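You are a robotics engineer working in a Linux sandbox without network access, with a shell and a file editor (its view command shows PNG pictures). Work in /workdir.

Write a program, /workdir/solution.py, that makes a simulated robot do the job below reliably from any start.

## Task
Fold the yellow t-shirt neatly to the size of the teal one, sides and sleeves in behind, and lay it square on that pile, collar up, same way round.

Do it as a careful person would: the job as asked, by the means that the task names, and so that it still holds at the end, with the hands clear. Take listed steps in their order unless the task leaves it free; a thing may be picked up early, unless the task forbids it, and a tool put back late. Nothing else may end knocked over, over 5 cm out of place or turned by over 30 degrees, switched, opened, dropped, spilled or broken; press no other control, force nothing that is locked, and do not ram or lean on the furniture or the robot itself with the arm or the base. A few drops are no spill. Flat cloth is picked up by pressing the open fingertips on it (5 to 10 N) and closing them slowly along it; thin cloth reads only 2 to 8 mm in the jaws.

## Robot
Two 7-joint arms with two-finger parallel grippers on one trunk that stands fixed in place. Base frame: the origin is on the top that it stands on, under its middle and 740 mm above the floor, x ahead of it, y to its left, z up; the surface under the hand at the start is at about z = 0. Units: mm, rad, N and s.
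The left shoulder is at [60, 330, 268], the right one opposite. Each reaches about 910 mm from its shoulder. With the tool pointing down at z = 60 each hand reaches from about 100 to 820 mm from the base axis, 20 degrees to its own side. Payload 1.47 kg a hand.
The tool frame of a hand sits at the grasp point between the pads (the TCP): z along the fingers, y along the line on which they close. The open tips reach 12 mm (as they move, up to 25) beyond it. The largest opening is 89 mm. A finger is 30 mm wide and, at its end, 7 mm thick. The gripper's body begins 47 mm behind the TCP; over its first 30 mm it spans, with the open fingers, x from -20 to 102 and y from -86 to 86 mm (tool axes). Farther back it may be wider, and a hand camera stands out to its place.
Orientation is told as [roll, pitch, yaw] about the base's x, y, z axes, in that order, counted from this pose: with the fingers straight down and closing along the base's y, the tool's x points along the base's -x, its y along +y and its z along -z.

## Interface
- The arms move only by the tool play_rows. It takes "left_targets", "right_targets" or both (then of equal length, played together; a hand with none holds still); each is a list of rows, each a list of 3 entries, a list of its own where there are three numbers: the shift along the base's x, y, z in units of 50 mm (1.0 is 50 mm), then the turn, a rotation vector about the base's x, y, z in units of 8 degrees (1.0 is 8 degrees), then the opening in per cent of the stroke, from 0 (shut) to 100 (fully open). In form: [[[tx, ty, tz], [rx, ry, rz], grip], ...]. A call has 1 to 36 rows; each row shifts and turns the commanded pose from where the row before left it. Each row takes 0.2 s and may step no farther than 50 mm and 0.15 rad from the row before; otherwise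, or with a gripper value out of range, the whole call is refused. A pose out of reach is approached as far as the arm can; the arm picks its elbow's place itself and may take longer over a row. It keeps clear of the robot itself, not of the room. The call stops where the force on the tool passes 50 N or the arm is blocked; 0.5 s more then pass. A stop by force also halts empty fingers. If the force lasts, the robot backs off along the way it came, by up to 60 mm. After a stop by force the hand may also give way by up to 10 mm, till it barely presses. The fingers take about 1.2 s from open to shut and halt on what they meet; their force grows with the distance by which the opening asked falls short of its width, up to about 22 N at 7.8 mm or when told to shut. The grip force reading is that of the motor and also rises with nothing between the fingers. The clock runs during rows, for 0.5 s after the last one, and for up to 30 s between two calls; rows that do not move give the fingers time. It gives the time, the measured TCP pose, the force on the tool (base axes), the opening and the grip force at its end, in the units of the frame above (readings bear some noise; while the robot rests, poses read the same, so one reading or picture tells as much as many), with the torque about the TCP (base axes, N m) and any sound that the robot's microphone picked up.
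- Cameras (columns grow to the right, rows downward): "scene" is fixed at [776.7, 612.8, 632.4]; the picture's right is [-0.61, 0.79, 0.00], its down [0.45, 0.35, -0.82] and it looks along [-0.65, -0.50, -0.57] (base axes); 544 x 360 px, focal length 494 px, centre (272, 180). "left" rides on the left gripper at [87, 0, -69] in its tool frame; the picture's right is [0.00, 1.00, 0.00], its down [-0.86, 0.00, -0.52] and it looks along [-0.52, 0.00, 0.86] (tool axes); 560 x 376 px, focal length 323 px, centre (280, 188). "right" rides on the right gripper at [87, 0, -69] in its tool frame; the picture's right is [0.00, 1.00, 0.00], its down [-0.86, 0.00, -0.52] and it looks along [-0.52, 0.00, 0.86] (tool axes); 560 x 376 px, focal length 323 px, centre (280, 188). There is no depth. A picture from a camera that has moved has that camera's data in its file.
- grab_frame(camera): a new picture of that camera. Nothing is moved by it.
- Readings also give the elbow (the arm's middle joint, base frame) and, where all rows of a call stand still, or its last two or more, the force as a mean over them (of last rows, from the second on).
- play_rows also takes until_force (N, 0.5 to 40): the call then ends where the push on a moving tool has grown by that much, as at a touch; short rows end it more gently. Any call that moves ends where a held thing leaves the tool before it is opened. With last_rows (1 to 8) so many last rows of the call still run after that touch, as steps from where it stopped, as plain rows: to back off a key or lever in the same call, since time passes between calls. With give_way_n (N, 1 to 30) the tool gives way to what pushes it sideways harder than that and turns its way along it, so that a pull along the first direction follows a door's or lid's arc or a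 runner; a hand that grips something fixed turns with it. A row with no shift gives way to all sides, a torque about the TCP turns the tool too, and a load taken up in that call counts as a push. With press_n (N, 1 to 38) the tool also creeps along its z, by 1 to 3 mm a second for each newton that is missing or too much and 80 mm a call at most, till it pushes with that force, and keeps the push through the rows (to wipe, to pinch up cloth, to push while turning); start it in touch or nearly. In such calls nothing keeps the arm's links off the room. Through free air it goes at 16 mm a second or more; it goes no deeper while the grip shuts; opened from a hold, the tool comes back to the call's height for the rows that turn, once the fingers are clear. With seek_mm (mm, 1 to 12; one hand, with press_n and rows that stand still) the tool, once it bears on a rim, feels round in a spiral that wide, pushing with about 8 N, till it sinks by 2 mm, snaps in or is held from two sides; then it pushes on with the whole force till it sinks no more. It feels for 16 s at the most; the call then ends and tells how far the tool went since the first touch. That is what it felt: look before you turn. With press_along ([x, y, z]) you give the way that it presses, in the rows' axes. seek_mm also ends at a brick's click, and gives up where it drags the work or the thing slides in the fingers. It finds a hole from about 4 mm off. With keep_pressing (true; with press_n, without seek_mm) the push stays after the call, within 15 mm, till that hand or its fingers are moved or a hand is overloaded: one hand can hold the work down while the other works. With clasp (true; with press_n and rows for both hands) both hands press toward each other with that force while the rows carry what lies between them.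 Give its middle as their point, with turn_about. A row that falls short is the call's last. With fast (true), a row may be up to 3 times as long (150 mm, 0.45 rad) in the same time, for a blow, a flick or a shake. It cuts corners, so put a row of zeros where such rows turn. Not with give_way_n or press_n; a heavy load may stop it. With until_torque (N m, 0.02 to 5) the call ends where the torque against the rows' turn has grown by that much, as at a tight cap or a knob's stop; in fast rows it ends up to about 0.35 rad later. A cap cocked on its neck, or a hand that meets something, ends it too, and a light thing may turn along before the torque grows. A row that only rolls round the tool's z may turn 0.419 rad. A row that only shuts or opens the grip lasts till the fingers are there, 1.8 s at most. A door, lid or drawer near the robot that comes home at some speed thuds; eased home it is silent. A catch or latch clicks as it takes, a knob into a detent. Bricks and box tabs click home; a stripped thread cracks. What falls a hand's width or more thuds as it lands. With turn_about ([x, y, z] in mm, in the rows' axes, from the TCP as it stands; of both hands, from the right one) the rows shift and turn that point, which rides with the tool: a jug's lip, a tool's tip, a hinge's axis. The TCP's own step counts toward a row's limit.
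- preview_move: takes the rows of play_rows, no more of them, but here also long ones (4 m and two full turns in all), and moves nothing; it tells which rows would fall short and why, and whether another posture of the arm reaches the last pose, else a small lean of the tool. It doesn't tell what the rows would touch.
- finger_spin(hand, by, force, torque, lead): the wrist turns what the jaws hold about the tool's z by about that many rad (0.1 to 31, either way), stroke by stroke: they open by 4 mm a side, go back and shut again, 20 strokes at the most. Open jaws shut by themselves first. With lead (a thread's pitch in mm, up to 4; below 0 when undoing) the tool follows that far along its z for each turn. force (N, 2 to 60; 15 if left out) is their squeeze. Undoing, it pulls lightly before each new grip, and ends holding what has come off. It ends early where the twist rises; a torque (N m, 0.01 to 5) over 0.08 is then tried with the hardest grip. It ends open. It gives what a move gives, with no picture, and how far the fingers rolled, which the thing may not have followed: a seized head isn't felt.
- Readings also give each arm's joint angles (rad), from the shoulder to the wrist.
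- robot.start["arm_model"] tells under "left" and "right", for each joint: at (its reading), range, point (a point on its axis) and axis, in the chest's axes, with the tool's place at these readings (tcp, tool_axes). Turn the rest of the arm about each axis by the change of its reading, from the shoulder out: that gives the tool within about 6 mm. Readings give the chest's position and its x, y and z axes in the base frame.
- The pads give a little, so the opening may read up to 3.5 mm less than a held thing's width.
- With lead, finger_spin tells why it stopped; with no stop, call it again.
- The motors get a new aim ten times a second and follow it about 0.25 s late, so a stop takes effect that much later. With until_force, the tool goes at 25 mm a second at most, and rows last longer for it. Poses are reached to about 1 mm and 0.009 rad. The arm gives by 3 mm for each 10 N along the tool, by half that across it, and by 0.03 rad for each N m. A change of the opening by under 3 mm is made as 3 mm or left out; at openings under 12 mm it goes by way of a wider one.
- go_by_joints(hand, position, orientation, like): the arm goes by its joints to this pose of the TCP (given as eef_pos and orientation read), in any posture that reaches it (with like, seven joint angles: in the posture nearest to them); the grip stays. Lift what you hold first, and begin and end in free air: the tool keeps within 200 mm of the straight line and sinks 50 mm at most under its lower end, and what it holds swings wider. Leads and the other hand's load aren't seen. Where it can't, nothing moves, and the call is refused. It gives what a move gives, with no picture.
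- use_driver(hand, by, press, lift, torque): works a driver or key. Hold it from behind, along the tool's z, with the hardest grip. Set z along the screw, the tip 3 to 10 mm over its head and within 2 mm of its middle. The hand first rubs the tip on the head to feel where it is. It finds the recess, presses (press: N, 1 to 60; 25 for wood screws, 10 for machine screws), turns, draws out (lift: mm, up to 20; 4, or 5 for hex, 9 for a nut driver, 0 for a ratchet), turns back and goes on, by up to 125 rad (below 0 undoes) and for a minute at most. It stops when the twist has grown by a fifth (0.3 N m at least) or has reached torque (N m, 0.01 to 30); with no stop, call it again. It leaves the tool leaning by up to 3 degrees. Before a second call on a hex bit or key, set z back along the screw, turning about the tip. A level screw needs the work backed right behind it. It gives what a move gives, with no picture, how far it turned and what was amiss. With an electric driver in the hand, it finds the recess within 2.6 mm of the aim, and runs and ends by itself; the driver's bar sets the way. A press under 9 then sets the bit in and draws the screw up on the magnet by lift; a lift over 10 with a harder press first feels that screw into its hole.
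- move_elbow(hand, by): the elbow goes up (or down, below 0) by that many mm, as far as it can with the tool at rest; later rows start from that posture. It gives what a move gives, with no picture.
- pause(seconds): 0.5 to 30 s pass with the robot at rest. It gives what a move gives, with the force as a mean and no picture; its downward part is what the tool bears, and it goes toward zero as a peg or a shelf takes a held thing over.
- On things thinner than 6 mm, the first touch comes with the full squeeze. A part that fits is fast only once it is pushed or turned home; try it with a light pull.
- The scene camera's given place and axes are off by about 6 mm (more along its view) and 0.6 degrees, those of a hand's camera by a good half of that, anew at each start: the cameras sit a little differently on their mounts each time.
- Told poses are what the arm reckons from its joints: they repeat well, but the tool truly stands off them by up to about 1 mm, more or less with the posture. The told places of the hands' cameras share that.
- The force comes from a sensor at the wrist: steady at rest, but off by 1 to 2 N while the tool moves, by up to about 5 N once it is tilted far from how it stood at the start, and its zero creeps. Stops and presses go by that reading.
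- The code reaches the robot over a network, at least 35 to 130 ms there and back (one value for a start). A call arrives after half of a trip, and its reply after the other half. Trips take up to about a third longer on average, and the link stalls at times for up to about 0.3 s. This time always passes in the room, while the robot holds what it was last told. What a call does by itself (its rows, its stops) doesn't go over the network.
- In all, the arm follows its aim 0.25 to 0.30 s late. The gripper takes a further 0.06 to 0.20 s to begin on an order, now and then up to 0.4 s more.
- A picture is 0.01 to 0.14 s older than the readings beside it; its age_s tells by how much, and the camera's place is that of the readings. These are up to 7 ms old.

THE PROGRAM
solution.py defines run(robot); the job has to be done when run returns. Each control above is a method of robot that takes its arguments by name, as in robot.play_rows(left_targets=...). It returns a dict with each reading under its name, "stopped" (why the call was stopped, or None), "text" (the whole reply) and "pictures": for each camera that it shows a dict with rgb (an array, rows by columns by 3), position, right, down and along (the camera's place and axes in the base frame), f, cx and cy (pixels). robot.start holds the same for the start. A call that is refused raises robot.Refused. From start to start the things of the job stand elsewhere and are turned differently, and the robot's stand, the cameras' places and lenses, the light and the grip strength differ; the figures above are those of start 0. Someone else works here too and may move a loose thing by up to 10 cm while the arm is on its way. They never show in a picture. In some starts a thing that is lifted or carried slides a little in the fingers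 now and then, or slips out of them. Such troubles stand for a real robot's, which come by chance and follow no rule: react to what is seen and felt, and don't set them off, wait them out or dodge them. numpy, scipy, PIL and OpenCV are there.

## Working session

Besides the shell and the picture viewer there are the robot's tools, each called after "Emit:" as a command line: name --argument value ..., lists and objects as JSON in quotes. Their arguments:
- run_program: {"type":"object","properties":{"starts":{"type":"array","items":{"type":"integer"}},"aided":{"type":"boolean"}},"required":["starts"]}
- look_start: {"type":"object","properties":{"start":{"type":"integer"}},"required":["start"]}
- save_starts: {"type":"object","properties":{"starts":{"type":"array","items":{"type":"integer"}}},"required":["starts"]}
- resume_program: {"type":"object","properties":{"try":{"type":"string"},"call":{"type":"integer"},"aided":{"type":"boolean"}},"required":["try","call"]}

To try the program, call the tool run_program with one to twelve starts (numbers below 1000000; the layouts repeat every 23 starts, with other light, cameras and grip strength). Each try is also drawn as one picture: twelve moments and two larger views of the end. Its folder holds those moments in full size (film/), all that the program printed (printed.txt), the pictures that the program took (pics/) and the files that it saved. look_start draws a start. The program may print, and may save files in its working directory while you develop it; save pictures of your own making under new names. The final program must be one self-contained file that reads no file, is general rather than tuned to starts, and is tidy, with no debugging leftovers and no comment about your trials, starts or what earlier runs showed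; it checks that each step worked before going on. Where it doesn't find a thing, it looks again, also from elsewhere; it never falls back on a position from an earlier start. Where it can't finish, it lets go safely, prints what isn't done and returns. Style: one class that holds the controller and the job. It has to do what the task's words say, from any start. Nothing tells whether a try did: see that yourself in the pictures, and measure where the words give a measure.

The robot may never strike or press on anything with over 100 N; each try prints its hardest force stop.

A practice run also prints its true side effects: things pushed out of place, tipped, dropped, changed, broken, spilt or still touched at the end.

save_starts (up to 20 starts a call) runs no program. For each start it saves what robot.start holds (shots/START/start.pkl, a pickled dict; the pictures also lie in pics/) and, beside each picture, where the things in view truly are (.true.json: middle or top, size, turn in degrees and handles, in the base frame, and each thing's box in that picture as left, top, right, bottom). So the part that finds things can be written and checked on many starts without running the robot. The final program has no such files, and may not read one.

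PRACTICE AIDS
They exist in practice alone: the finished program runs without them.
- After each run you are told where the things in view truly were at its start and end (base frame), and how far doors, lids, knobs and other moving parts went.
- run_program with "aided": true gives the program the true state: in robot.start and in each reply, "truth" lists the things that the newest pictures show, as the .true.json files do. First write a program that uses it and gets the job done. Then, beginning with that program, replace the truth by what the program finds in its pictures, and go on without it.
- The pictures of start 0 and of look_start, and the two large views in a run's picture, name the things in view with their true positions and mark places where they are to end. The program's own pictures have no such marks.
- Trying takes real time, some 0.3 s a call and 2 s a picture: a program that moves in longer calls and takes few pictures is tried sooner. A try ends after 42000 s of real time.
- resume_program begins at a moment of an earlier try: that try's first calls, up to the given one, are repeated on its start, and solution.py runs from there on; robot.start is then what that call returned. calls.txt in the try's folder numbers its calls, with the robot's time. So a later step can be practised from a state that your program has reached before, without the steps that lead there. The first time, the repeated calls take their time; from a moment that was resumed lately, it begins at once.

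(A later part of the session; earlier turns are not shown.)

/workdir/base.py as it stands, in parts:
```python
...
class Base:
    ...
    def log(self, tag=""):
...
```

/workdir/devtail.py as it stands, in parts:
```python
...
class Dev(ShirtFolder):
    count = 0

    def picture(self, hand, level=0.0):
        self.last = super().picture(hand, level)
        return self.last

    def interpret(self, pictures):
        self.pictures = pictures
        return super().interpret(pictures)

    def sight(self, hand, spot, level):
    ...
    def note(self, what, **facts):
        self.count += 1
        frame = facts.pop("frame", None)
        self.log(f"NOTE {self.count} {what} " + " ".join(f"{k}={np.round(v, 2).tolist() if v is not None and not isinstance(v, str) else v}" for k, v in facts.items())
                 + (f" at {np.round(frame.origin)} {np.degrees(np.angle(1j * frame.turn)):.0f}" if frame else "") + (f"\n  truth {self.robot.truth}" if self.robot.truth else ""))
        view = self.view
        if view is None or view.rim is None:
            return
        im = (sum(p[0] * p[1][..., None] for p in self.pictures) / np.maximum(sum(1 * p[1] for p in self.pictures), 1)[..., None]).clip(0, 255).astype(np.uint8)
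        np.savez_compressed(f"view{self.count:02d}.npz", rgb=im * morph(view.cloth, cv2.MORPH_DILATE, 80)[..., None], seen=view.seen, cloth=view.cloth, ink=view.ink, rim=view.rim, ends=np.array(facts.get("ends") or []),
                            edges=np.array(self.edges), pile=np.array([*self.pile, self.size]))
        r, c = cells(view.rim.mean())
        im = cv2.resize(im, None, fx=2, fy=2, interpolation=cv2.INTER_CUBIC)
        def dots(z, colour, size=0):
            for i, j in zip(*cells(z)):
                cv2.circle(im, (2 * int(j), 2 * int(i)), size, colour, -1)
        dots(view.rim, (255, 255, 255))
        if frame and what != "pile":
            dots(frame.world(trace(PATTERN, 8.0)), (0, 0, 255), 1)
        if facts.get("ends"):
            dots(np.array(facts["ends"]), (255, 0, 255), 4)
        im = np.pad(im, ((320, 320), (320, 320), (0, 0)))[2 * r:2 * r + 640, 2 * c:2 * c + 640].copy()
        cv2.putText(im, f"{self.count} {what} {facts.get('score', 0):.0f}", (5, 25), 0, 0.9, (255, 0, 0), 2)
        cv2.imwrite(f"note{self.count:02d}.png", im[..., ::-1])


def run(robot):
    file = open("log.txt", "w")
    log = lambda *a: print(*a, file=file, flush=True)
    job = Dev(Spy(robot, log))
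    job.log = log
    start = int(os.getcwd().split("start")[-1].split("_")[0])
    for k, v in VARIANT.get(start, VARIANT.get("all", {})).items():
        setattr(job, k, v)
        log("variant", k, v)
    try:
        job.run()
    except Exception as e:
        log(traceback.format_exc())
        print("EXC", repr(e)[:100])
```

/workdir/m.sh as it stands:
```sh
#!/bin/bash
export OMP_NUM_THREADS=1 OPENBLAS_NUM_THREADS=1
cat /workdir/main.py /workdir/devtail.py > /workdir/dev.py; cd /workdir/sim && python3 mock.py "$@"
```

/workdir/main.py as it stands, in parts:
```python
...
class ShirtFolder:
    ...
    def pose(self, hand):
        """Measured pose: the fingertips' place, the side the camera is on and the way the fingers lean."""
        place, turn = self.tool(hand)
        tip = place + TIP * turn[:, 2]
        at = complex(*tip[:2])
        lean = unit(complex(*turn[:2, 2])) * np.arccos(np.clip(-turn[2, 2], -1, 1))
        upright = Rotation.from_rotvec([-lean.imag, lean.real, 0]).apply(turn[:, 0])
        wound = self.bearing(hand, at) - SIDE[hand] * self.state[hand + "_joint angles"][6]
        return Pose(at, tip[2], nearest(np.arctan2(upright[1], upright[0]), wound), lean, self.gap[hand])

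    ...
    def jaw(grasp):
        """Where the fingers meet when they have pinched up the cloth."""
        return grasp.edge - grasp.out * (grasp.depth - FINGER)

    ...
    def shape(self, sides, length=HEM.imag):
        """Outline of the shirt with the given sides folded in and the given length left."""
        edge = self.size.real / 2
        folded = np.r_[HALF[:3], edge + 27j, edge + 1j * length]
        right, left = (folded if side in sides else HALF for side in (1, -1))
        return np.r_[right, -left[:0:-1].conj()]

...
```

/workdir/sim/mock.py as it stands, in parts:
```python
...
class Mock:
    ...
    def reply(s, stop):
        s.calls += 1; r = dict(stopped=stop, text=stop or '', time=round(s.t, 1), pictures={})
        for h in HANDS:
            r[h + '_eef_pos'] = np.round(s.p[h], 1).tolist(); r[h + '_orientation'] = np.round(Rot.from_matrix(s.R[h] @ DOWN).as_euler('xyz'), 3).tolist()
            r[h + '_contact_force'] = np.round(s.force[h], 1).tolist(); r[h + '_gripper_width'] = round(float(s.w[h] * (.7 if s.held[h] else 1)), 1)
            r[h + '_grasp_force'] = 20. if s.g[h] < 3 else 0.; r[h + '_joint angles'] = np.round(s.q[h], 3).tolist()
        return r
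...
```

```bash
cd /workdir && cat sim/mock.py && grep -n "def natural" -A22 base.py
```

```text
"""Dev-only stand-in for the robot: kinematics, crude contacts, single-layer cloth, simple pictures."""
import pickle, json, os, sys, time, numpy as np, cv2
from scipy.spatial.transform import Rotation as Rot
import cloth as CL
DOWN = np.diag([-1., 1, -1]); HANDS = ('left', 'right')
# table angle, front, left; heap; pile x, y, yaw
LAY = [(0,594,826,306,346,184,638,84),(0,542,466,243,-49,367,271,97),(0,726,1236,199,34,312,-186,-68),(0,726,1236,225,75,304,-201,-64),
 (0,922,430,464,-140,765,-205,2),(-45,534,670,268,-6,575,128,61),(0,490,980,196,563,232,785,108),(-45,438,662,217,-10,394,234,17),
 (-45,490,714,318,-33,569,172,24),(-45,546,670,307,-45,475,235,47),(-45,538,962,514,243,758,391,48),(0,586,980,298,454,393,777,86),
 (-45,488,616,210,34,384,165,49),(-45,538,966,498,171,775,325,28),(0,690,865,407,448,443,637,72),(-45,490,962,483,151,652,505,50),
 (-45,538,874,521,102,675,235,50),(-45,490,718,250,57,493,236,48),(0,742,474,494,-40,511,227,103),(0,738,482,467,-49,349,222,83),
 (0,738,470,456,-63,392,281,68),(-45,542,670,310,-70,458,259,56),(0,494,518,221,-8,277,266,90)]
def tipz(w): return np.interp(w, [0, 22, 44, 62, 89], [24.1, 24.7, 23.3, 20, 12])
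def cross(a, b): return np.array([a[1]*b[2]-a[2]*b[1], a[2]*b[0]-a[0]*b[2], a[0]*b[1]-a[1]*b[0]])
def rv(w): return cv2.Rodrigues(np.asarray(w, float))[0]
def lg(R): return cv2.Rodrigues(R)[0].ravel()
class Arm:
    def __init__(s, m):
        s.q0 = np.array(m['at']); s.lim = np.array(m['range']); s.pt = np.array(m['point']) + [0, 0, 268]; s.ax = np.array(m['axis'])
        s.tcp = np.array(m['tcp']) + [0, 0, 268]; s.R0 = rv(lg(np.array(m['tool_axes']).T @ DOWN)) @ DOWN
    def fk(s, q):
        R, t, P, A = np.eye(3), np.zeros(3), [], []
        for k in range(7):
            P.append(R @ s.pt[k] + t); A.append(R @ s.ax[k]); r = rv(s.ax[k] * (q[k] - s.q0[k]))
            t = t + R @ (s.pt[k] - r @ s.pt[k]); R = R @ r
        return R @ s.tcp + t, R @ s.R0, np.array(P), np.array(A)
    def ik(s, q, p, R):
        for it in range(25):
            x, Rx, P, A = s.fk(q); e = np.r_[(p - x) / 300, lg(R @ Rx.T)]
            if it and np.linalg.norm(e) < 1e-3: break
            J = np.vstack([np.cross(A, x - P).T / 300, A.T]); Ji = J.T @ np.linalg.inv(J @ J.T + 1e-3 * np.eye(6))
            z = np.zeros(7); z[2] = -q[2] * .3 if it < 3 else 0
            d = Ji @ e + z - Ji @ (J @ z); q = np.clip(q + d / max(1, abs(d).max() / .25), s.lim[:, 0], s.lim[:, 1])
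        return q, np.linalg.norm(e[:3]) * 300, np.linalg.norm(e[3:])
    def balls(s, q, w):
        x, R, P, A = s.fk(q); out = []
        for a, b, r, n in ((P[0] * [1, 1, 0], P[0], 58, 5), (P[0], P[3], 55, 6), (P[3], P[5], 48, 8), (P[5], P[6], 48, 3), (P[6], x - R[:, 2] * 95, 46, 4)):
            out += [(*p, r) for p in np.linspace(a, b, n)]
        out += [(*(x + R @ o), r) for o, r in (((87, 0, -69), 24), ((0, w / 2 + 18, -45), 22), ((0, -w / 2 - 18, -45), 22), ((0, w / 2, 0), 14), ((0, -w / 2, 0), 14))]
        return np.array(out)
MAST = np.array([(0, 0, 20, 48), (20, 0, 75, 36)] + [(0 - .12 * (z - 100), 0, z, 22) for z in range(110, 700, 35)], float)
def gap(a, b): return (np.linalg.norm(a[:, None, :3] - b[None, :, :3], axis=2) - a[:, None, 3] - b[None, :, 3]).min()
BOXV = np.array([(x, y, z) for x in (-1, 1) for y in (-1, 1) for z in (-1, 1)], float)
BOXT = np.array([(0,1,3),(0,3,2),(4,6,7),(4,7,5),(0,4,5),(0,5,1),(2,3,7),(2,7,6),(0,2,6),(0,6,4),(1,5,7),(1,7,3)])
WOOD = cv2.GaussianBlur(np.random.default_rng(0).normal(0, .22, (1000, 2000)).astype(np.float32), (0, 0), 40, sigmaY=1.5) * 2
class Mock:
    class Refused(Exception): pass
    def __init__(s, start, out, slips=0.0, flat=None, c=None):
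        s.rng = np.random.default_rng(start); s.out = out; s.slips = slips; lay = LAY[start % 23]
        st = pickle.load(open(f'/workdir/shots/{start % 23}/start.pkl', 'rb')); s.model = st['arm_model']
        s.arm = {h: Arm(s.model[h]) for h in HANDS}; s.q = {h: np.array(st[h + '_joint angles']) for h in HANDS}
        s.p, s.R = {}, {}
        for h in HANDS: s.p[h], s.R[h] = s.arm[h].fk(s.q[h])[:2]
        s.aim = {h: (s.p[h].copy(), s.R[h].copy()) for h in HANDS}
        s.w = {h: 89. for h in HANDS}; s.g = {h: 100. for h in HANDS}; s.held = {h: None for h in HANDS}; s.stuck = {h: None for h in HANDS}
        s.force = {h: np.zeros(3) for h in HANDS}; s.floor = {h: None for h in HANDS}
        s.scene = {k: v for k, v in st['pictures']['scene'].items() if k != 'rgb'}
        a = np.radians(lay[0]); s.tu, s.tv = np.array([np.cos(a), np.sin(a)]), np.array([-np.sin(a), np.cos(a)])
        s.th = (825, 410) if start % 23 == 4 else (410, 825); s.tc = s.tu * (lay[1] - s.th[0]) + s.tv * (lay[2] - s.th[1])
        s.pile = np.array(lay[5:7], float); s.pyaw = np.radians(lay[7]); s.pu = np.array([np.cos(s.pyaw), np.sin(s.pyaw)]); s.pv = np.array([s.pu[1], -s.pu[0]])
        s.c = c = CL.Cloth(c=c or s.rng.uniform(17, 23))
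        c.O = np.array([[*s.tc, *s.tu, *s.th, -20, 20, 3, .45], [*s.pile, *s.pu, 94, 114, 11, 31, 9, .7], [0, 0, 1, 0, 45, 45, 0, 265, 44, .3],
                        [60, 330, 1, 0, 58, 58, 0, 265, 57, .3], [60, -330, 1, 0, 58, 58, 0, 265, 57, .3], [0, 0, 1, 0, 4000, 4000, -790, 50, 3, .5]], float)
        s.t = 0.; s.awake = 1.; s.active = 0.; s.calls = 0; s.film = []; s.warn = []; s.previews = 0
        s.err = {k: (rv(s.rng.normal(0, .005, 3)), s.rng.normal(0, 2.5, 3), s.rng.uniform(.85, 1.1) * s.rng.uniform(.95, 1.05, 3)) for k in (*HANDS, 'scene')}
        if flat is None: s.heap(np.array(lay[3:5], float))
        else:
            x, y, a, face = flat; a = np.radians(a); v = np.array([np.cos(a), np.sin(a)]); u = np.array([v[1], -v[0]]) * face
            c.X[:, :2] = [x, y] + np.outer(c.uv[:, 0], u) + np.outer(c.uv[:, 1] - 218, v); c.X[:, 2] = 2.1
        s.start = s.reply(None); s.start['arm_model'] = s.model
    def heap(s, at):
        c = s.c; f = f'/tmp/heap{s.rng.integers(40)}.npy'; turn = s.rng.uniform(0, 6.28)
        if not os.path.exists(f):
            r = np.random.default_rng(int(f[9:-4])); O = c.O; c.O = np.array([[0, 0, 1, 0, 3000, 3000, -50, 50, 3, .5]], float)
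            c.X[:, :2] = c.uv; c.X[:, 2] = 2
            for rep in range(2):
                k = r.integers(c.n); c.W[k] = 0; x0 = c.X[k].copy(); d = r.normal(0, 30, 2)
                for j in range(260): c.G[k] = x0 + [*(d * np.sin(j / 14)), np.interp(j, [0, 110, 140, 260], [0, 540, 540, 70]), 0]; c.step()
                c.W[k] = 1
                for j in range(40): c.step()
            np.save(f, c.X); c.O = O
        X = np.load(f); X[:, :2] -= (X[:, :2].min(0) + X[:, :2].max(0)) / 2
        for k in range(300):
            Y = X.copy(); Y[:, :3] = X[:, :3] @ rv([0, 0, turn + k]).T; Y[:, :2] += at + s.rng.normal(0, k / 2, 2); P = Y[:, :2]
            on = (abs((P - s.pile) @ s.pu) < 97) & (abs((P - s.pile) @ s.pv) < 117)
            if not on.any() and min(np.linalg.norm(P - o, axis=1).min() for o in ((0, 0), (60, 330), (60, -330))) > 66: break
        c.X[:] = Y; c.U[:] = 0
        for j in range(25): c.step()
    def surface(s, p):
        d = p[:2] - s.pile
        if abs(d @ s.pu) < 97 and abs(d @ s.pv) < 117: return 42.
        d = p[:2] - s.tc
        return 0. if abs(d @ s.tu) < s.th[0] and abs(d @ s.tv) < s.th[1] else -740.
    def tips(s, h):
        w = s.w[h] / 2 + 3.5
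        return [s.p[h] + s.R[h] @ [0, k * w, tipz(s.w[h])] for k in (-1, 1)]
    def under(s, h, tip):
        y = s.R[h][:2, 1] / (np.linalg.norm(s.R[h][:2, 1]) + 1e-9); d = s.c.X[:, :2] - tip[:2]
        return np.nonzero((abs(d @ y) < 6.5) & (abs(d @ [-y[1], y[0]]) < 17) & (s.c.X[:, 2] < tip[2] + 45) & (s.c.X[:, 2] > tip[2] - 45))[0]
    def depth(s, h):
        T = s.tips(h); lean = 15 * abs(s.R[h][2, 0])
        if min(t[2] for t in T) > 85: return [-50, -50]
        return [s.surface(t) + (len(s.under(h, t)) / 3.5 * 1.5 if s.held[h] is None else 3) - t[2] + lean for t in T]
    def tick(s, kw):
        c = s.c; s.t += .02; c.W[:] = 1; c.A[:, :3] = (0, 0, -9810); stop = None
        for h in HANDS:
            p, R = s.aim[h]; s.p[h] = s.p[h] + (p - s.p[h]) * .22; s.R[h] = rv(lg(R @ s.R[h].T) * .22) @ s.R[h]
            want = s.g[h] * .89; w0 = s.w[h]; s.w[h] += np.clip(want - w0, -1.48, 1.48)
            D = s.depth(h); dep = max(D); s.force[h] = np.array([0, 0, max(dep, 0) * 3.3])
            if kw.get('press_n') and h in kw['hands']:
                dz = np.clip((dep * 3.3 - kw['press_n']) * .04, -.35, .6); s.aim[h][0][2] += dz; s.p[h][2] += dz
            if s.force[h][2] > 50: stop = f'the force on the {h} tool passed 50 N'
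            L = (c.X[:, :3] - s.p[h]) @ s.R[h]; tz = tipz(s.w[h])
            if s.held[h] is not None:
                ids, loc, hw = s.held[h]; s.w[h] = max(s.w[h], hw)
                if s.w[h] > hw + 5: s.held[h] = None
                elif s.slips and s.p[h][2] > 80 and s.rng.random() < s.slips * .02:
                    s.held[h] = None; s.w[h] = 0; stop = f'the held thing left the {h} tool'; s.warn.append(f'{s.t:.0f} slip')
                else: c.W[ids] = 0; c.G[ids, :3] = s.p[h] + loc @ s.R[h].T + [0, 0, max(dep, 0)]; s.awake = 1.
                continue
            T = s.tips(h)
            if dep > .3:
                if s.stuck[h] is None:
                    s.stuck[h] = [(i, c.X[i, :3] - t * [1, 1, 0]) for t in T for i in [s.under(h, t)]]
                for (i, off), t, d in zip(s.stuck[h], T, D):
                    if d > -3 and len(i):
                        z0 = s.surface(t) + 2; off[:, 2] -= np.minimum((off[:, 2] - z0).clip(0) * .05, 1) * (off[:, 2].max() - z0 > len(i) / 3.5 * 4)
                        c.W[i] = 0; c.G[i, :3] = t * [1, 1, 0] + off; s.awake = 1.
            else: s.stuck[h] = None
            if s.w[h] < w0 or (want < 2 and s.w[h] > 0):
                jaw = (abs(L[:, 0]) < 17) & (abs(L[:, 1]) < w0 / 2 + 2) & (L[:, 2] > -30) & (L[:, 2] < tz + 10) & (c.W > 0)
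                if jaw.any():
                    s.awake = 1.; c.A[jaw, 2] = 90000 if dep > -2 else -9810; lim = max(s.w[h] / 2, 2)
                    c.X[jaw, :3] += np.outer(L[jaw, 1].clip(-lim, lim) - L[jaw, 1], s.R[h][:, 1])
                    hw = 5 + min(jaw.sum(), 40) * .35
                    if s.w[h] < hw:
                        ids = np.nonzero(jaw | ((c.W == 0) & (np.linalg.norm(L - [0, 0, tz], axis=1) < 24)))[0]
                        s.held[h] = (ids, (c.X[ids, :3] - s.p[h] - [0, 0, max(dep, 0)]) @ s.R[h], hw); s.stuck[h] = None; s.w[h] = hw
        if all(s.held[h] is not None for h in HANDS):
            a, b = s.held['left'][0], s.held['right'][0]
            over = (np.linalg.norm(c.X[a][:, None] - c.X[b], axis=2) - np.linalg.norm(c.uv[a][:, None] - c.uv[b], axis=2)).max()
            d = s.p['left'] - s.p['right']; d /= np.linalg.norm(d); F = max(over + 8, 0) * .35
            s.force['left'] -= d * F; s.force['right'] += d * F
            if over > 45: s.held['left'] = None; s.w['left'] = 0; stop = 'the held thing left the left tool'; s.warn.append(f'{s.t:.0f} torn out')
        if s.awake > 0:
            c.step(); s.active += .02; s.awake = .6 if abs(c.U).max() > 60 and s.awake < .6 else s.awake - .02
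            if s.awake <= 0: c.U[:] = 0
        if s.awake > 0 and round(s.t / .02) % 40 == 0 and s.out: s.snap()
        return stop
    def check(s, rows, kw, long=False):
        json.dumps([rows, kw]); n = {len(v) for v in rows.values()}
        if len(n) != 1 or not 1 <= min(n) <= 36: raise s.Refused('rows')
        k = 3 if kw.get('fast') else 1
        for h, v in rows.items():
            for d, w, g in v:
                if not 0 <= g <= 100 or not np.isfinite(d + w).all(): raise s.Refused('grip')
                if not long and (np.linalg.norm(d) > k + 1e-9 or np.linalg.norm(w) * 8 > k * 8.59): raise s.Refused('row too long')
        if long and max(sum(np.linalg.norm(r[0]) for r in v) for v in rows.values()) > 80: raise s.Refused('over 4 m')
        return min(n)
    def trouble(s, q, miss):
        for h in HANDS:
            if h in miss and (miss[h][0] > 3 or miss[h][1] > .03): return f'{h}: stretched or joint at its end {np.round(q[h], 2).tolist()} short by {miss[h][0]:.0f} mm'
        B = {h: s.arm[h].balls(q[h], s.w[h]) for h in HANDS}
        if gap(B['left'], B['right']) < 12: return 'the arm would meet the other arm'
        for h in HANDS:
            if gap(B[h][5:], MAST) < 12: return f"{h}: the arm would meet the robot's body"
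            if gap(B[h][-10:], B[h][:5]) < 12: return f"{h}: the arm would meet its own base"
    def preview_move(s, left_targets=None, right_targets=None):
        rows = {h: v for h, v in zip(HANDS, (left_targets, right_targets)) if v is not None}; n = s.check(rows, {}, True); s.previews += 1
        q = dict(s.q); aim = {h: (s.p[h], s.R[h]) for h in HANDS}; s.t += .1
        for k in range(n):
            m = int(max(max(np.linalg.norm(v[k][0]) / 1.5, np.linalg.norm(v[k][1]) / 3) for v in rows.values())) + 1
            for j in range(m):
                miss = {}
                for h, v in rows.items():
                    aim[h] = (aim[h][0] + np.array(v[k][0]) * 50 / m, rv(np.radians(v[k][1]) * 8 / m) @ aim[h][1]); q[h], *miss[h] = s.arm[h].ik(q[h], *aim[h])
                t = s.trouble(q, miss)
                if t: return dict(text=f'would fall short: row {k + 1} ({t})', stopped=None)
        return dict(text='every row is in reach', stopped=None)
    def play_rows(s, left_targets=None, right_targets=None, **kw):
        rows = {h: v for h, v in zip(HANDS, (left_targets, right_targets)) if v is not None}; n = s.check(rows, kw); kw['hands'] = list(rows); stop = None
        f0 = {h: s.force[h].copy() for h in HANDS}
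        for k in range(n):
            q, miss, goal = dict(s.q), {}, {}
            for h, v in rows.items():
                goal[h] = (np.array(v[k][0]) * 50., np.radians(v[k][1]) * 8)
                q[h], *miss[h] = s.arm[h].ik(q[h], s.aim[h][0] + goal[h][0], rv(goal[h][1]) @ s.aim[h][1])
            t = s.trouble(q, miss)
            if t: s.warn.append(f'{s.t:.0f} {t} {np.round(s.p["left"])} {np.round(s.p["right"])}'); stop = 'blocked: ' + t; break
            s.q = q; m = 10; far = max(np.linalg.norm(g[0]) for g in goal.values())
            if kw.get('until_force'): m = max(10, int(far / .5))
            if far == 0 and not any(g[1].any() for g in goal.values()):
                m = max(10, int(max(abs(v[k][2] - s.g[h]) * .89 for h, v in rows.items()) / 1.48))
            for h, v in rows.items(): s.g[h] = v[k][2]
            for j in range(m):
                for h in rows: s.aim[h] = (s.aim[h][0] + goal[h][0] / m, rv(goal[h][1] / m) @ s.aim[h][1])
                stop = s.tick(kw)
                if kw.get('until_force') and not stop:
                    for h in rows:
                        if goal[h][0].any() and np.linalg.norm(s.force[h] - f0[h]) > kw['until_force']:
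                            stop = f'stopped in row {k + 1} ({h} hand): the force on the tool changed by as much as asked'
                if stop: break
            if stop:
                if '50 N' in stop: s.warn.append(f'{s.t:.0f} {stop}')
                for h in rows: s.aim[h] = (s.p[h] + [0, 0, 15 * ('50 N' in stop)], s.R[h])
                break
        for j in range(25): s.tick(kw)
        return s.reply(stop)
    def pause(s, seconds):
        for j in range(int(seconds / .02)): s.tick({})
        return s.reply(None)
    def reply(s, stop):
        s.calls += 1; r = dict(stopped=stop, text=stop or '', time=round(s.t, 1), pictures={})
        for h in HANDS:
            r[h + '_eef_pos'] = np.round(s.p[h], 1).tolist(); r[h + '_orientation'] = np.round(Rot.from_matrix(s.R[h] @ DOWN).as_euler('xyz'), 3).tolist()
            r[h + '_contact_force'] = np.round(s.force[h], 1).tolist(); r[h + '_gripper_width'] = round(float(s.w[h] * (.7 if s.held[h] else 1)), 1)
            r[h + '_grasp_force'] = 20. if s.g[h] < 3 else 0.; r[h + '_joint angles'] = np.round(s.q[h], 3).tolist()
        return r
    def render(s, cam, size, skip=None):
        w, hh = size; u, v = np.meshgrid(np.arange(w) + .5, np.arange(hh) + .5)
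        d = (cam['along'] + ((u - cam['cx']) / cam['f'])[..., None] * cam['right'] + ((v - cam['cy']) / cam['f'])[..., None] * cam['down']).astype(np.float32)
        dz = np.minimum(d[..., 2], -1e-3); Z = -cam['position'][2] / dz; P = cam['position'][:2] + d[..., :2] * Z[..., None] - s.tc
        a, b = P @ s.tu, P @ s.tv; on = (abs(a) < s.th[0]) & (abs(b) < s.th[1])
        im = np.where(on[..., None], np.float32([205, 158, 100]) * (1 + WOOD[(a + 500).astype(int) % 1000, (b + 1000).astype(int) % 2000])[..., None], np.float32([140, 105, 58])); Z = np.where(on, Z, 1e8)
        V, T, C = [], [], []
        def box(c, R, half, col): T.append(BOXT + 8 * len(V)); V.append(c + (BOXV * half) @ R.T); C.extend([np.array(col) * k for k in np.repeat([.8, .85, .7, .75, .9, 1], 2)])
        def rod(a, b, r, col):
            z = (b - a) / np.linalg.norm(b - a); x = cross(z, np.array([.01, 1, .02])); x /= np.linalg.norm(x)
            for q in np.linspace(a, b, 7)[1::2]: box(q, np.c_[x, cross(z, x), z], (r, r, np.linalg.norm(b - a) / 6), col)
        Rp = np.array([[*s.pu, 0], [*s.pv, 0], [0, 0, 1]]).T
        box(np.r_[s.pile + s.pv * 8, 10], Rp, (94, 108, 10), (200, 195, 180)); box(np.r_[s.pile + s.pv * 10, 31], Rp, (94, 104, 10.9), (35, 115, 100)); box(np.r_[s.pile - s.pv * 100, 31], Rp, (52, 14, 10.9), (35, 115, 100))
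        rod(np.array([0, 0, 0.]), np.array([0, 0, 90.]), 42, (60, 60, 65)); rod(np.array([10, 0, 90.]), np.array([-50, 0, 700.]), 16, (70, 70, 85))
        for h in HANDS:
            x, R, Pj, A = s.arm[h].fk(s.q[h]); x, R = s.p[h], s.R[h]
            for a_, b_, r in ((Pj[0] * [1, 1, 0], Pj[0], 48), (Pj[0], Pj[3], 42), (Pj[3], Pj[5], 36), (Pj[5], Pj[6], 36)) + (() if h == skip else ((Pj[6], x - R[:, 2] * 60, 38),)): rod(a_, b_, r, (225, 215, 195))
            for k in (-1, 1): box(x + R @ [0, k * (s.w[h] / 2 + 4), tipz(s.w[h]) - 32], R, (15, 4, 32), (25, 23, 22))
            if h != skip: box(x + R @ [87, 0, -75], R, (14, 18, 14), (25, 23, 22))
        Zb, ID, _ = CL.draw(cam, np.vstack(V), np.vstack(T), size); m = Zb < Z; im[m] = np.array(C)[ID[m]]; Z = np.minimum(Z, Zb)
        m &= (ID == 22) | (ID == 23); Q = cam['position'][:2] + d[m][:, :2] * Zb[m][:, None] - s.pile
        im[m] = CL.TEX[2, (Q @ s.pv + 114).astype(int).clip(0, 449), (Q @ s.pu + 260).astype(int).clip(0, 519)]
        Zc, m, col = CL.shade(s.c, cam, size); k = Zc[m] < Z[m]; m[m] = k; im[m] = col[k]
        return im
    def grab_frame(s, camera):
        s.t += .1
        if camera == 'scene': cam = dict(s.scene); size = (544, 360)
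        else:
            R = s.R[camera]; size = (560, 376)
            cam = dict(position=s.p[camera] + R @ [87, 0, -69], right=R[:, 1].copy(), down=R @ [-.857, 0, -.515], along=R @ [-.515, 0, .857], f=323., cx=280., cy=188.)
        E, t, gain = s.err[camera]; true = dict(cam, position=cam['position'] + t, **{k: E @ cam[k] for k in ('right', 'down', 'along')})
        im = cv2.GaussianBlur(s.render(true, size, camera), (0, 0), .7) * gain + s.rng.normal(0, 2, (size[1], size[0], 3))
        cam['rgb'] = im.clip(0, 255).astype(np.uint8); r = s.reply(None); r['pictures'] = {camera: cam}
        return r
    def snap(s):
        al = np.array([-.62, 0, -.785]); m = s.c.X[:, :3].mean(0) * [.5, .7, 0] + [170, 0, 90]
        cam = dict(position=m - al * 1300, along=al, right=np.array([0, 1., 0]), down=cross(al, np.array([0, 1., 0])), f=390., cx=130., cy=100.)
        im = s.render(cam, (260, 200)).clip(0, 255).astype(np.uint8); cv2.putText(im, f'{s.t:.0f}', (2, 12), 0, .45, (255, 255, 255), 1); s.film.append(im)
    def verdict(s):
        c = s.c; d = c.X[:, :2] - s.pile; u, v = d @ s.pu, d @ s.pv; k = c.at(0, 10); sun = c.at(0, 140)
        near = np.linalg.norm(c.X[:, :2] - c.X[sun, :2], axis=1) < 10
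        cam = dict(position=np.r_[s.pile, 5000.], right=np.r_[s.pu, 0], down=np.r_[s.pv, 0], along=np.array([0, 0, -1.]), f=4950., cx=200, cy=200)
        Z, m, col = CL.shade(c, cam, (400, 400)); red = int(((col[:, 0] > 2 * col[:, 1])).sum())
        e = np.array([u.min() + 94, u.max() - 94, v.min() + 114, v.max() - 114])
        ok = abs(e).max() < 25 and abs(e[1] - e[0]) < 25 and abs(e[3] - e[2]) < 25 and red > 1200 and abs(u[k]) < 25 and v[k] < -75 and m.sum() > .82 * np.ptp(u) * np.ptp(v)
        return bool(ok), dict(edges=e.round().tolist(), neck=[round(u[k]), round(v[k] + 114)], top=round(c.X[:, 2].max()), red=red, fill=round(m.sum() / np.ptp(u) / np.ptp(v), 2))
def run(start, src='/workdir/dev.py', film=True, env={}, **kw):
    out = f'/tmp/mock/start{start}'; os.makedirs(out, exist_ok=True); os.chdir(out); os.system('rm -f *.png *.txt *.npz')
    t0 = time.time(); m = Mock(start, out if film else None, **kw); g = dict(__name__='solution')
    import contextlib, traceback
    with open('printed.txt', 'w') as f, contextlib.redirect_stdout(f):
        try:
            exec(compile(open(src).read(), src, 'exec'), g); g.update(env); g['run'](m)
        except BaseException: traceback.print_exc(file=f); m.warn.append('CRASH ' + traceback.format_exc()[-400:])
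    m.snap(); F = m.film
    for i in range(0, len(F), 49):
        G = F[i:i + 49]; G += [F[0] * 0] * (-len(G) % 7)
        cv2.imwrite(f'film{i // 49}.png', np.vstack([np.hstack(G[j:j + 7]) for j in range(0, len(G), 7)])[..., ::-1])
    ok, v = m.verdict(); last = open('printed.txt').read().strip().split('\n')[-1][:90]
    return f'{start} L{start % 23} {"OK  " if ok else "FAIL"} t={m.t:.0f} act={m.active:.0f} prev={m.previews} wall={time.time() - t0:.0f} {v} | {last} | {m.warn[:3]}'
def _one(a): return run(a[0], **a[1])
if __name__ == '__main__':
    from multiprocessing import Pool
    cv2.setNumThreads(1); kw = eval('dict(' + (sys.argv[2] if len(sys.argv) > 2 else '') + ')')
    with Pool(2) as p:
        for line in p.imap_unordered(_one, [(s, kw) for s in eval(sys.argv[1])]): print(line, flush=True)
57:    def natural(self, ps, tilt=31):
58-        paths = {}
59-        for h in HANDS:
60-            j7 = np.degrees(self.r[h + "_joint angles"][6]) * (1 if h == "right" else -1)
61-            az = near_az(bearing(h, ps[h]), 180 + j7, 360)
62-            p0 = self.pos(h)
63-            paths[h] = [((p0 + ps[h]) / 2, hand((180 + az) / 2, 0)), (ps[h], hand(az, tilt))]
64-        self.path(paths)
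65-
66-    def pos(self, h):
67-        return np.array(self.r[h + "_eef_pos"], float)
68-
69-    def rot(self, h):
70-        return Rot.from_euler("xyz", self.r[h + "_orientation"]).as_matrix() @ DOWN
71-
72-    def log(self, tag=""):
73-        r = self.r
74-        self.say(f"[{time.time()-self.t0:6.0f} | {r['time']:6.1f}] {tag} stop={(r['stopped'] or '')[:70]}")
75-        for h in HANDS:
76-            self.say("    ", h, r[h + "_eef_pos"], "F", r[h + "_contact_force"], "w", r[h + "_gripper_width"], r[h + "_grasp_force"], "q", r[h + "_joint angles"])
77-        self.note_truth(r)
78-        if self.truth:
79-            self.say("     T", {k: v for k, v in self.truth.items() if k not in ("box", "name")})
```

```bash
cd /workdir && sed -i 's/wound = self.bearing(hand, at) - SIDE\[hand\]/wound = self.bearing(hand, at) + SIDE[hand]/' main.py && time ./m.sh "[20,18]" ; tail -50 /tmp/mock/start20/log.txt | cut -c1-220
```

```text
20 L20 FAIL t=22 act=1 prev=5 wall=4 {'edges': [-318.0, -249.0, 209.0, 194.0], 'neck': [-360, 295], 'top': 43, 'red': 0, 'fill': np.float64(0.05)} | EXC UFuncTypeError(<ufunc 'multiply'>, 'same_kind', dtype('float64'), dtype('bool'), 2) | []
18 L18 FAIL t=25 act=2 prev=7 wall=4 {'edges': [-266.0, -257.0, -122.0, -46.0], 'neck': [-233, 61], 'top': 38, 'red': 0, 'fill': np.float64(0.03)} | EXC UFuncTypeError(<ufunc 'multiply'>, 'same_kind', dtype('float64'), dtype('bool'), 2) | []
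  #2 [1|6.2] survey/fly n=28 L[329, 205, 500] F[0, 0, 0] w89.0/0 R[329, -205, 501] F[0, 0, 0] w89.0/0
  #6 [1|10.2] survey/fly n=16 L[300, 551, 500] F[0, 0, 0] w89.0/0 R[300, -551, 500] F[0, 0, 0] w89.0/0
  #10 [2|14.2] survey/fly n=16 L[555, 204, 498] F[0, 0, 0] w89.0/0 R[555, -204, 498] F[0, 0, 0] w89.0/0
  #14 [3|18.2] survey/find_pile/find_pile/fly n=16 L[308, 298, 352] F[0, 0, 0] w89.0/0 R[259, -567, 324] F[0, 0, 0] w89.0/0
  pile (395+279j) yaw 68 size (189+229j) edges [(0, np.float64(742.0)), (90, np.float64(470.0))]
  #17 [3|22.1] spread/look/fly n=16 L[259, 567, 324] F[0, 0, 0] w89.0/0 R[363, -137, 522] F[0, 0, 0] w89.0/0
Traceback (most recent call last):
  File "/workdir/dev.py", line 1032, in run
    job.run()
    ~~~~~~~^^
  File "/workdir/dev.py", line 917, in run
    frame = self.spread(at)
  File "/workdir/dev.py", line 796, in spread
    self.note("spread", score=score, hems=[bool(g) for g in hems], sleeves=[bool(g) for g in sleeves], front=front_up, flat=flat, frame=frame, ends=ends)
    ~~~~~~~~~^^^^^^^^^^^^^^^^^^^^^^^^^^^^^^^^^^^^^^^^^^^^^^^^^^^^^^^^^^^^^^^^^^^^^^^^^^^^^^^^^^^^^^^^^^^^^^^^^^^^^^^^^^^^^^^^^^^^^^^^^^^^^^^^^^^^^^^^^^^^
  File "/workdir/dev.py", line 999, in note
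    self.log(f"NOTE {self.count} {what} " + " ".join(f"{k}={np.round(v, 2).tolist() if v is not None and not isinstance(v, str) else v}" for k, v in facts.items())
                                            ~~~~~~~~^^^^^^^^^^^^^^^^^^^^^^^^^^^^^^^^^^^^^^^^^^^^^^^^^^^^^^^^^^^^^^^^^^^^^^^^^^^^^^^^^^^^^^^^^^^^^^^^^^^^^^^^^^^^^^^
  File "/workdir/dev.py", line 999, in <genexpr>
    self.log(f"NOTE {self.count} {what} " + " ".join(f"{k}={np.round(v, 2).tolist() if v is not None and not isinstance(v, str) else v}" for k, v in facts.items())
                                                            ~~~~~~~~^^^^^^
numpy._core._exceptions._UFuncOutputCastingError: Cannot cast ufunc 'multiply' output from dtype('float64') to dtype('bool') with casting rule 'same_kind'

real	0m6.093s
user	0m8.098s
sys	0m0.781s
```

```bash
cd /workdir && sed -i 's/np.round(v, 2).tolist() if v is not None/np.round(np.array(v) * 1.0, 2).tolist() if v is not None/' devtail.py && time ./m.sh "[20,18]" ; tail -70 /tmp/mock/start20/log.txt | cut -c1-200
```

```text
20 L20 FAIL t=31 act=4 prev=6 wall=5 {'edges': [-317.0, -242.0, 208.0, 196.0], 'neck': [-363, 293], 'top': 45, 'red': 0, 'fill': np.float64(0.05)} | EXC Hitch('the fingers caught no cloth') | []
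18 L18 FAIL t=46 act=15 prev=10 wall=10 {'edges': [-213.0, -93.0, -141.0, -192.0], 'neck': [-229, -46], 'top': 203, 'red': 737, 'fill': np.float64(0.32)} | EXC Hitch('the lowest tip of the shirt cannot be taken') | []
  #2 [1|6.2] survey/fly n=28 L[329, 205, 500] F[0, 0, 0] w89.0/0 R[329, -205, 501] F[0, 0, 0] w89.0/0
  #6 [1|10.2] survey/fly n=16 L[300, 551, 500] F[0, 0, 0] w89.0/0 R[300, -551, 500] F[0, 0, 0] w89.0/0
  #10 [2|14.2] survey/fly n=16 L[555, 204, 498] F[0, 0, 0] w89.0/0 R[555, -204, 498] F[0, 0, 0] w89.0/0
  #14 [2|18.2] survey/find_pile/find_pile/fly n=16 L[308, 298, 352] F[0, 0, 0] w89.0/0 R[259, -567, 324] F[0, 0, 0] w89.0/0
  pile (395+279j) yaw 68 size (189+229j) edges [(0, np.float64(742.0)), (90, np.float64(470.0))]
  #17 [3|22.1] spread/look/fly n=16 L[259, 567, 324] F[0, 0, 0] w89.0/0 R[363, -137, 522] F[0, 0, 0] w89.0/0
NOTE 1 spread score=-2136.0 hems=[0.0, 0.0] sleeves=[0.0, 0.0] front=0.0 flat=0.0 ends=None at (782-227j) 144
  #20 [3|26.2] spread/open_out/take n=17 L[468, 68, 99] F[0, 0, 0] w50.0/0 R[259, -568, 324] F[0, 0, 0] w89.0/0
  sight left (467+73j) (-2-2j)
  #22 [3|27.2] spread/open_out/take n=2 L[466, 66, 49] F[0, 0, 0] w50.0/0
  #23 [3|28.1] spread/open_out/take/pinch n=2 L[466, 66, 33] F[0, 0, 0] w50.0/0
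  #24 [4|29.0] spread/open_out/take/pinch n=2 L[466, 66, 23] F[0, 0, 7] w50.0/0
  #25 [5|30.9] spread/open_out/take/pinch n=7 L[469, 44, 24] F[0, 0, 7] w0.0/20
Traceback (most recent call last):
  File "/workdir/dev.py", line 1032, in run
    job.run()
    ~~~~~~~^^
  File "/workdir/dev.py", line 917, in run
    frame = self.spread(at)
  File "/workdir/dev.py", line 807, in spread
    ends = self.open_out(view, next((g for g in hems + sleeves if g), None))
  File "/workdir/dev.py", line 630, in open_out
    if self.take({hand: grasp}, {hand: []}, {hand: []}, thickness=22):
       ~~~~~~~~~^^^^^^^^^^^^^^^^^^^^^^^^^^^^^^^^^^^^^^^^^^^^^^^^^^^^^
  File "/workdir/dev.py", line 524, in take
    self.pinch(grasps)
    ~~~~~~~~~~^^^^^^^^
  File "/workdir/dev.py", line 556, in pinch
    raise Hitch("the fingers caught no cloth")
solution.Hitch: the fingers caught no cloth

real	0m11.265s
user	0m15.676s
sys	0m0.494s
```

View /tmp/mock/start20/note01.png

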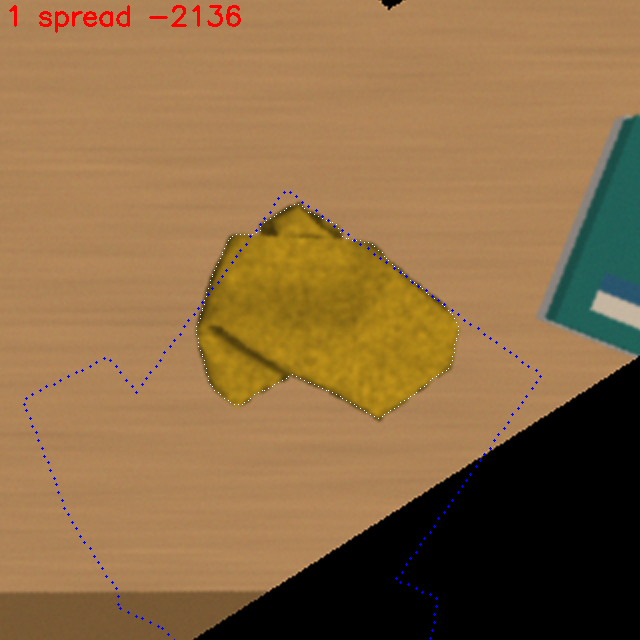

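View /tmp/mock/start18/film0.png

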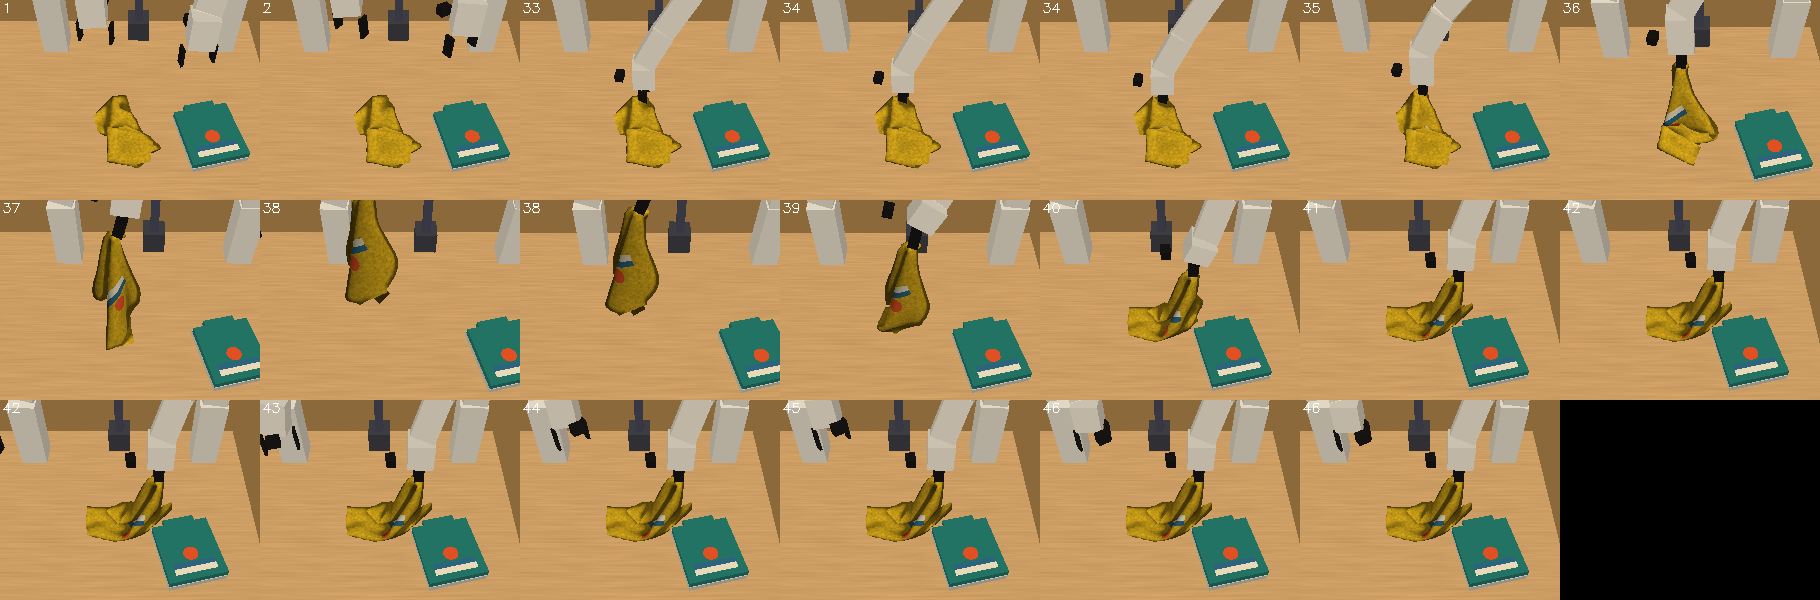

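```bash
cat /tmp/mock/start18/log.txt | cut -c1-200 | head -40
```

```text
  #2 [1|6.2] survey/fly n=28 L[329, 205, 501] F[0, 0, 0] w89.0/0 R[329, -205, 500] F[0, 0, 0] w89.0/0
  #6 [2|10.2] survey/fly n=16 L[300, 551, 500] F[0, 0, 0] w89.0/0 R[300, -551, 500] F[0, 0, 0] w89.0/0
  #10 [2|14.2] survey/fly n=16 L[555, 204, 498] F[0, 0, 0] w89.0/0 R[555, -204, 498] F[0, 0, 0] w89.0/0
  #14 [3|18.2] survey/find_pile/find_pile/fly n=16 L[419, 253, 352] F[0, 0, 0] w89.0/0 R[259, -567, 324] F[0, 0, 0] w89.0/0
  #17 [3|19.7] survey/find_pile/find_pile/fly n=4 L[346, 266, 352] F[0, 0, 0] w89.0/0 R[259, -568, 324] F[0, 0, 0] w89.0/0
  #20 [3|21.2] survey/find_pile/find_pile/fly n=4 L[470, 246, 352] F[0, 0, 0] w89.0/0 R[259, -568, 324] F[0, 0, 0] w89.0/0
  pile (507+227j) yaw 103 size (188+228j) edges [(0, np.float64(742.0)), (90, np.float64(478.0))]
  #23 [3|25.1] spread/look/fly n=16 L[259, 567, 324] F[0, 0, 0] w89.0/0 R[394, -120, 522] F[0, 0, 0] w89.0/0
NOTE 1 spread score=-1212.0 hems=[0.0, 0.0] sleeves=[0.0, 0.0] front=0.0 flat=0.0 ends=None at (685-188j) 72
  #26 [4|30.2] spread/open_out/take n=22 L[341, -57, 99] F[0, 0, 0] w50.0/0 R[259, -567, 324] F[0, 0, 0] w89.0/0
  sight left (336-56j) (-2+2j)
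  #28 [4|31.2] spread/open_out/take n=2 L[340, -55, 49] F[0, 0, 0] w50.0/0
  #29 [4|32.1] spread/open_out/take/pinch n=2 L[340, -55, 33] F[0, 0, 0] w50.0/0
  #30 [4|33.0] spread/open_out/take/pinch n=2 L[340, -55, 23] F[0, 0, 7] w50.0/0
  #31 [5|34.9] spread/open_out/take/pinch n=7 L[361, -59, 25] F[0, 0, 7] w5.0/20
  #32 [7|40.6] spread/open_out/hang_and_take_tail n=26 L[360, 130, 214] F[0, 0, 0] w5.0/20 R[259, -568, 324] F[0, 0, 0] w89.0/0
  #34 [9|44.4] spread/open_out/hang_and_take_tail/fly n=16 R[276, -195, 283] F[0, 0, 0] w89.0/0
  #37 [10|45.9] spread/open_out/hang_and_take_tail/fly n=4 R[280, -192, 284] F[0, 0, 0] w89.0/0
Traceback (most recent call last):
  File "/workdir/dev.py", line 1032, in run
    job.run()
    ~~~~~~~^^
  File "/workdir/dev.py", line 917, in run
    frame = self.spread(at)
  File "/workdir/dev.py", line 807, in spread
    ends = self.open_out(view, next((g for g in hems + sleeves if g), None))
  File "/workdir/dev.py", line 635, in open_out
    self.hang_and_take_tail(hand, 190.0)
    ~~~~~~~~~~~~~~~~~~~~~~~^^^^^^^^^^^^^
  File "/workdir/dev.py", line 622, in hang_and_take_tail
    raise Hitch("the lowest tip of the shirt cannot be taken")
solution.Hitch: the lowest tip of the shirt cannot be taken
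```

```bash
cd /workdir && python3 - <<'E'
s=open('devtail.py').read()
s=s.replace("""        log(traceback.format_exc())
""","""        log(traceback.format_exc())
        job.note("end")
""")
s=s.replace("""        self.pictures = pictures
        return super().interpret(pictures)
""","""        view = super().interpret(pictures)
        self.shots = [(v, p) for v, p in self.shots if v is self.view] + [(view, pictures)]
        return view
""").replace("    count = 0\n","    count = 0\n    shots = []\n")
s=s.replace("""        im = (sum(p[0]""","""        self.pictures = next(p for v, p in self.shots if v is view)
        im = (sum(p[0]""")
open('devtail.py','w').write(s)
s=open('sim/mock.py').read()
s=s.replace("""                if jaw.any():
""","""                if s.w[h] < 6 and dep > 0: jaw |= (c.W == 0) & (np.linalg.norm(L - [0, 0, tz], axis=1) < 20)
                if jaw.any():
""")
s=s.replace("fill=round(m.sum() / np.ptp(u) / np.ptp(v), 2)","fill=round(float(m.sum() / np.ptp(u) / np.ptp(v)), 2)")
open('sim/mock.py','w').write(s)
E
./m.sh "[20,18]"; ls /tmp/mock/start18
```

```text
18 L18 FAIL t=46 act=15 prev=10 wall=11 {'edges': [-213.0, -93.0, -141.0, -192.0], 'neck': [-229, -46], 'top': 203, 'red': 737, 'fill': 0.32} | EXC Hitch('the lowest tip of the shirt cannot be taken') | []
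20 L20 FAIL t=42 act=15 prev=8 wall=11 {'edges': [-327.0, -217.0, 65.0, 96.0], 'neck': [-324, 180], 'top': 207, 'red': 0, 'fill': 0.12} | EXC Hitch('the lowest tip of the shirt cannot be taken') | []
film0.png
log.txt
note01.png
printed.txt
view01.npz
```

```bash
cd /workdir && python3 - <<'E'
s=open('sim/mock.py').read()
s=s.replace("""        cam['rgb'] = im.clip(0, 255).astype(np.uint8); r = s.reply(None); r['pictures'] = {camera: cam}
""","""        cam['rgb'] = im.clip(0, 255).astype(np.uint8); r = s.reply(None); r['pictures'] = {camera: cam}
        cv2.imwrite(f'pic{s.t:05.0f}{camera[0]}.jpg', cam['rgb'][..., ::-1])
""").replace("rm -f *.png *.txt *.npz","rm -f *.png *.txt *.npz *.jpg")
open('sim/mock.py','w').write(s)
E
cat > sheet.py <<'E'
import sys, cv2, numpy as np
def sheet(files, out, cols=4, w=480):
    ims=[]
    for f in files:
        im=cv2.imread(f); im=cv2.resize(im,(w,int(im.shape[0]*w/im.shape[1])),interpolation=cv2.INTER_AREA)
        cv2.putText(im,'/'.join(f.split('/')[-2:])[-28:],(3,im.shape[0]-6),0,.45,(255,255,255),1); ims.append(im)
    h=max(i.shape[0] for i in ims); ims=[np.pad(i,((0,h-i.shape[0]),(0,0),(0,0))) for i in ims]
    cols=min(cols,len(ims)); ims+=[ims[0]*0]*(-len(ims)%cols)
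    cv2.imwrite(out,np.vstack([np.hstack(ims[i:i+cols]) for i in range(0,len(ims),cols)]))
if __name__=='__main__': sheet(sys.argv[3:],'/tmp/s.png',int(sys.argv[1]),int(sys.argv[2]))
E
./m.sh "[18]"; python3 sheet.py 4 420 /tmp/mock/start18/pic*.jpg
```

```text
18 L18 FAIL t=46 act=15 prev=10 wall=11 {'edges': [-213.0, -93.0, -141.0, -192.0], 'neck': [-229, -46], 'top': 203, 'red': 737, 'fill': 0.32} | EXC Hitch('the lowest tip of the shirt cannot be taken') | []
```

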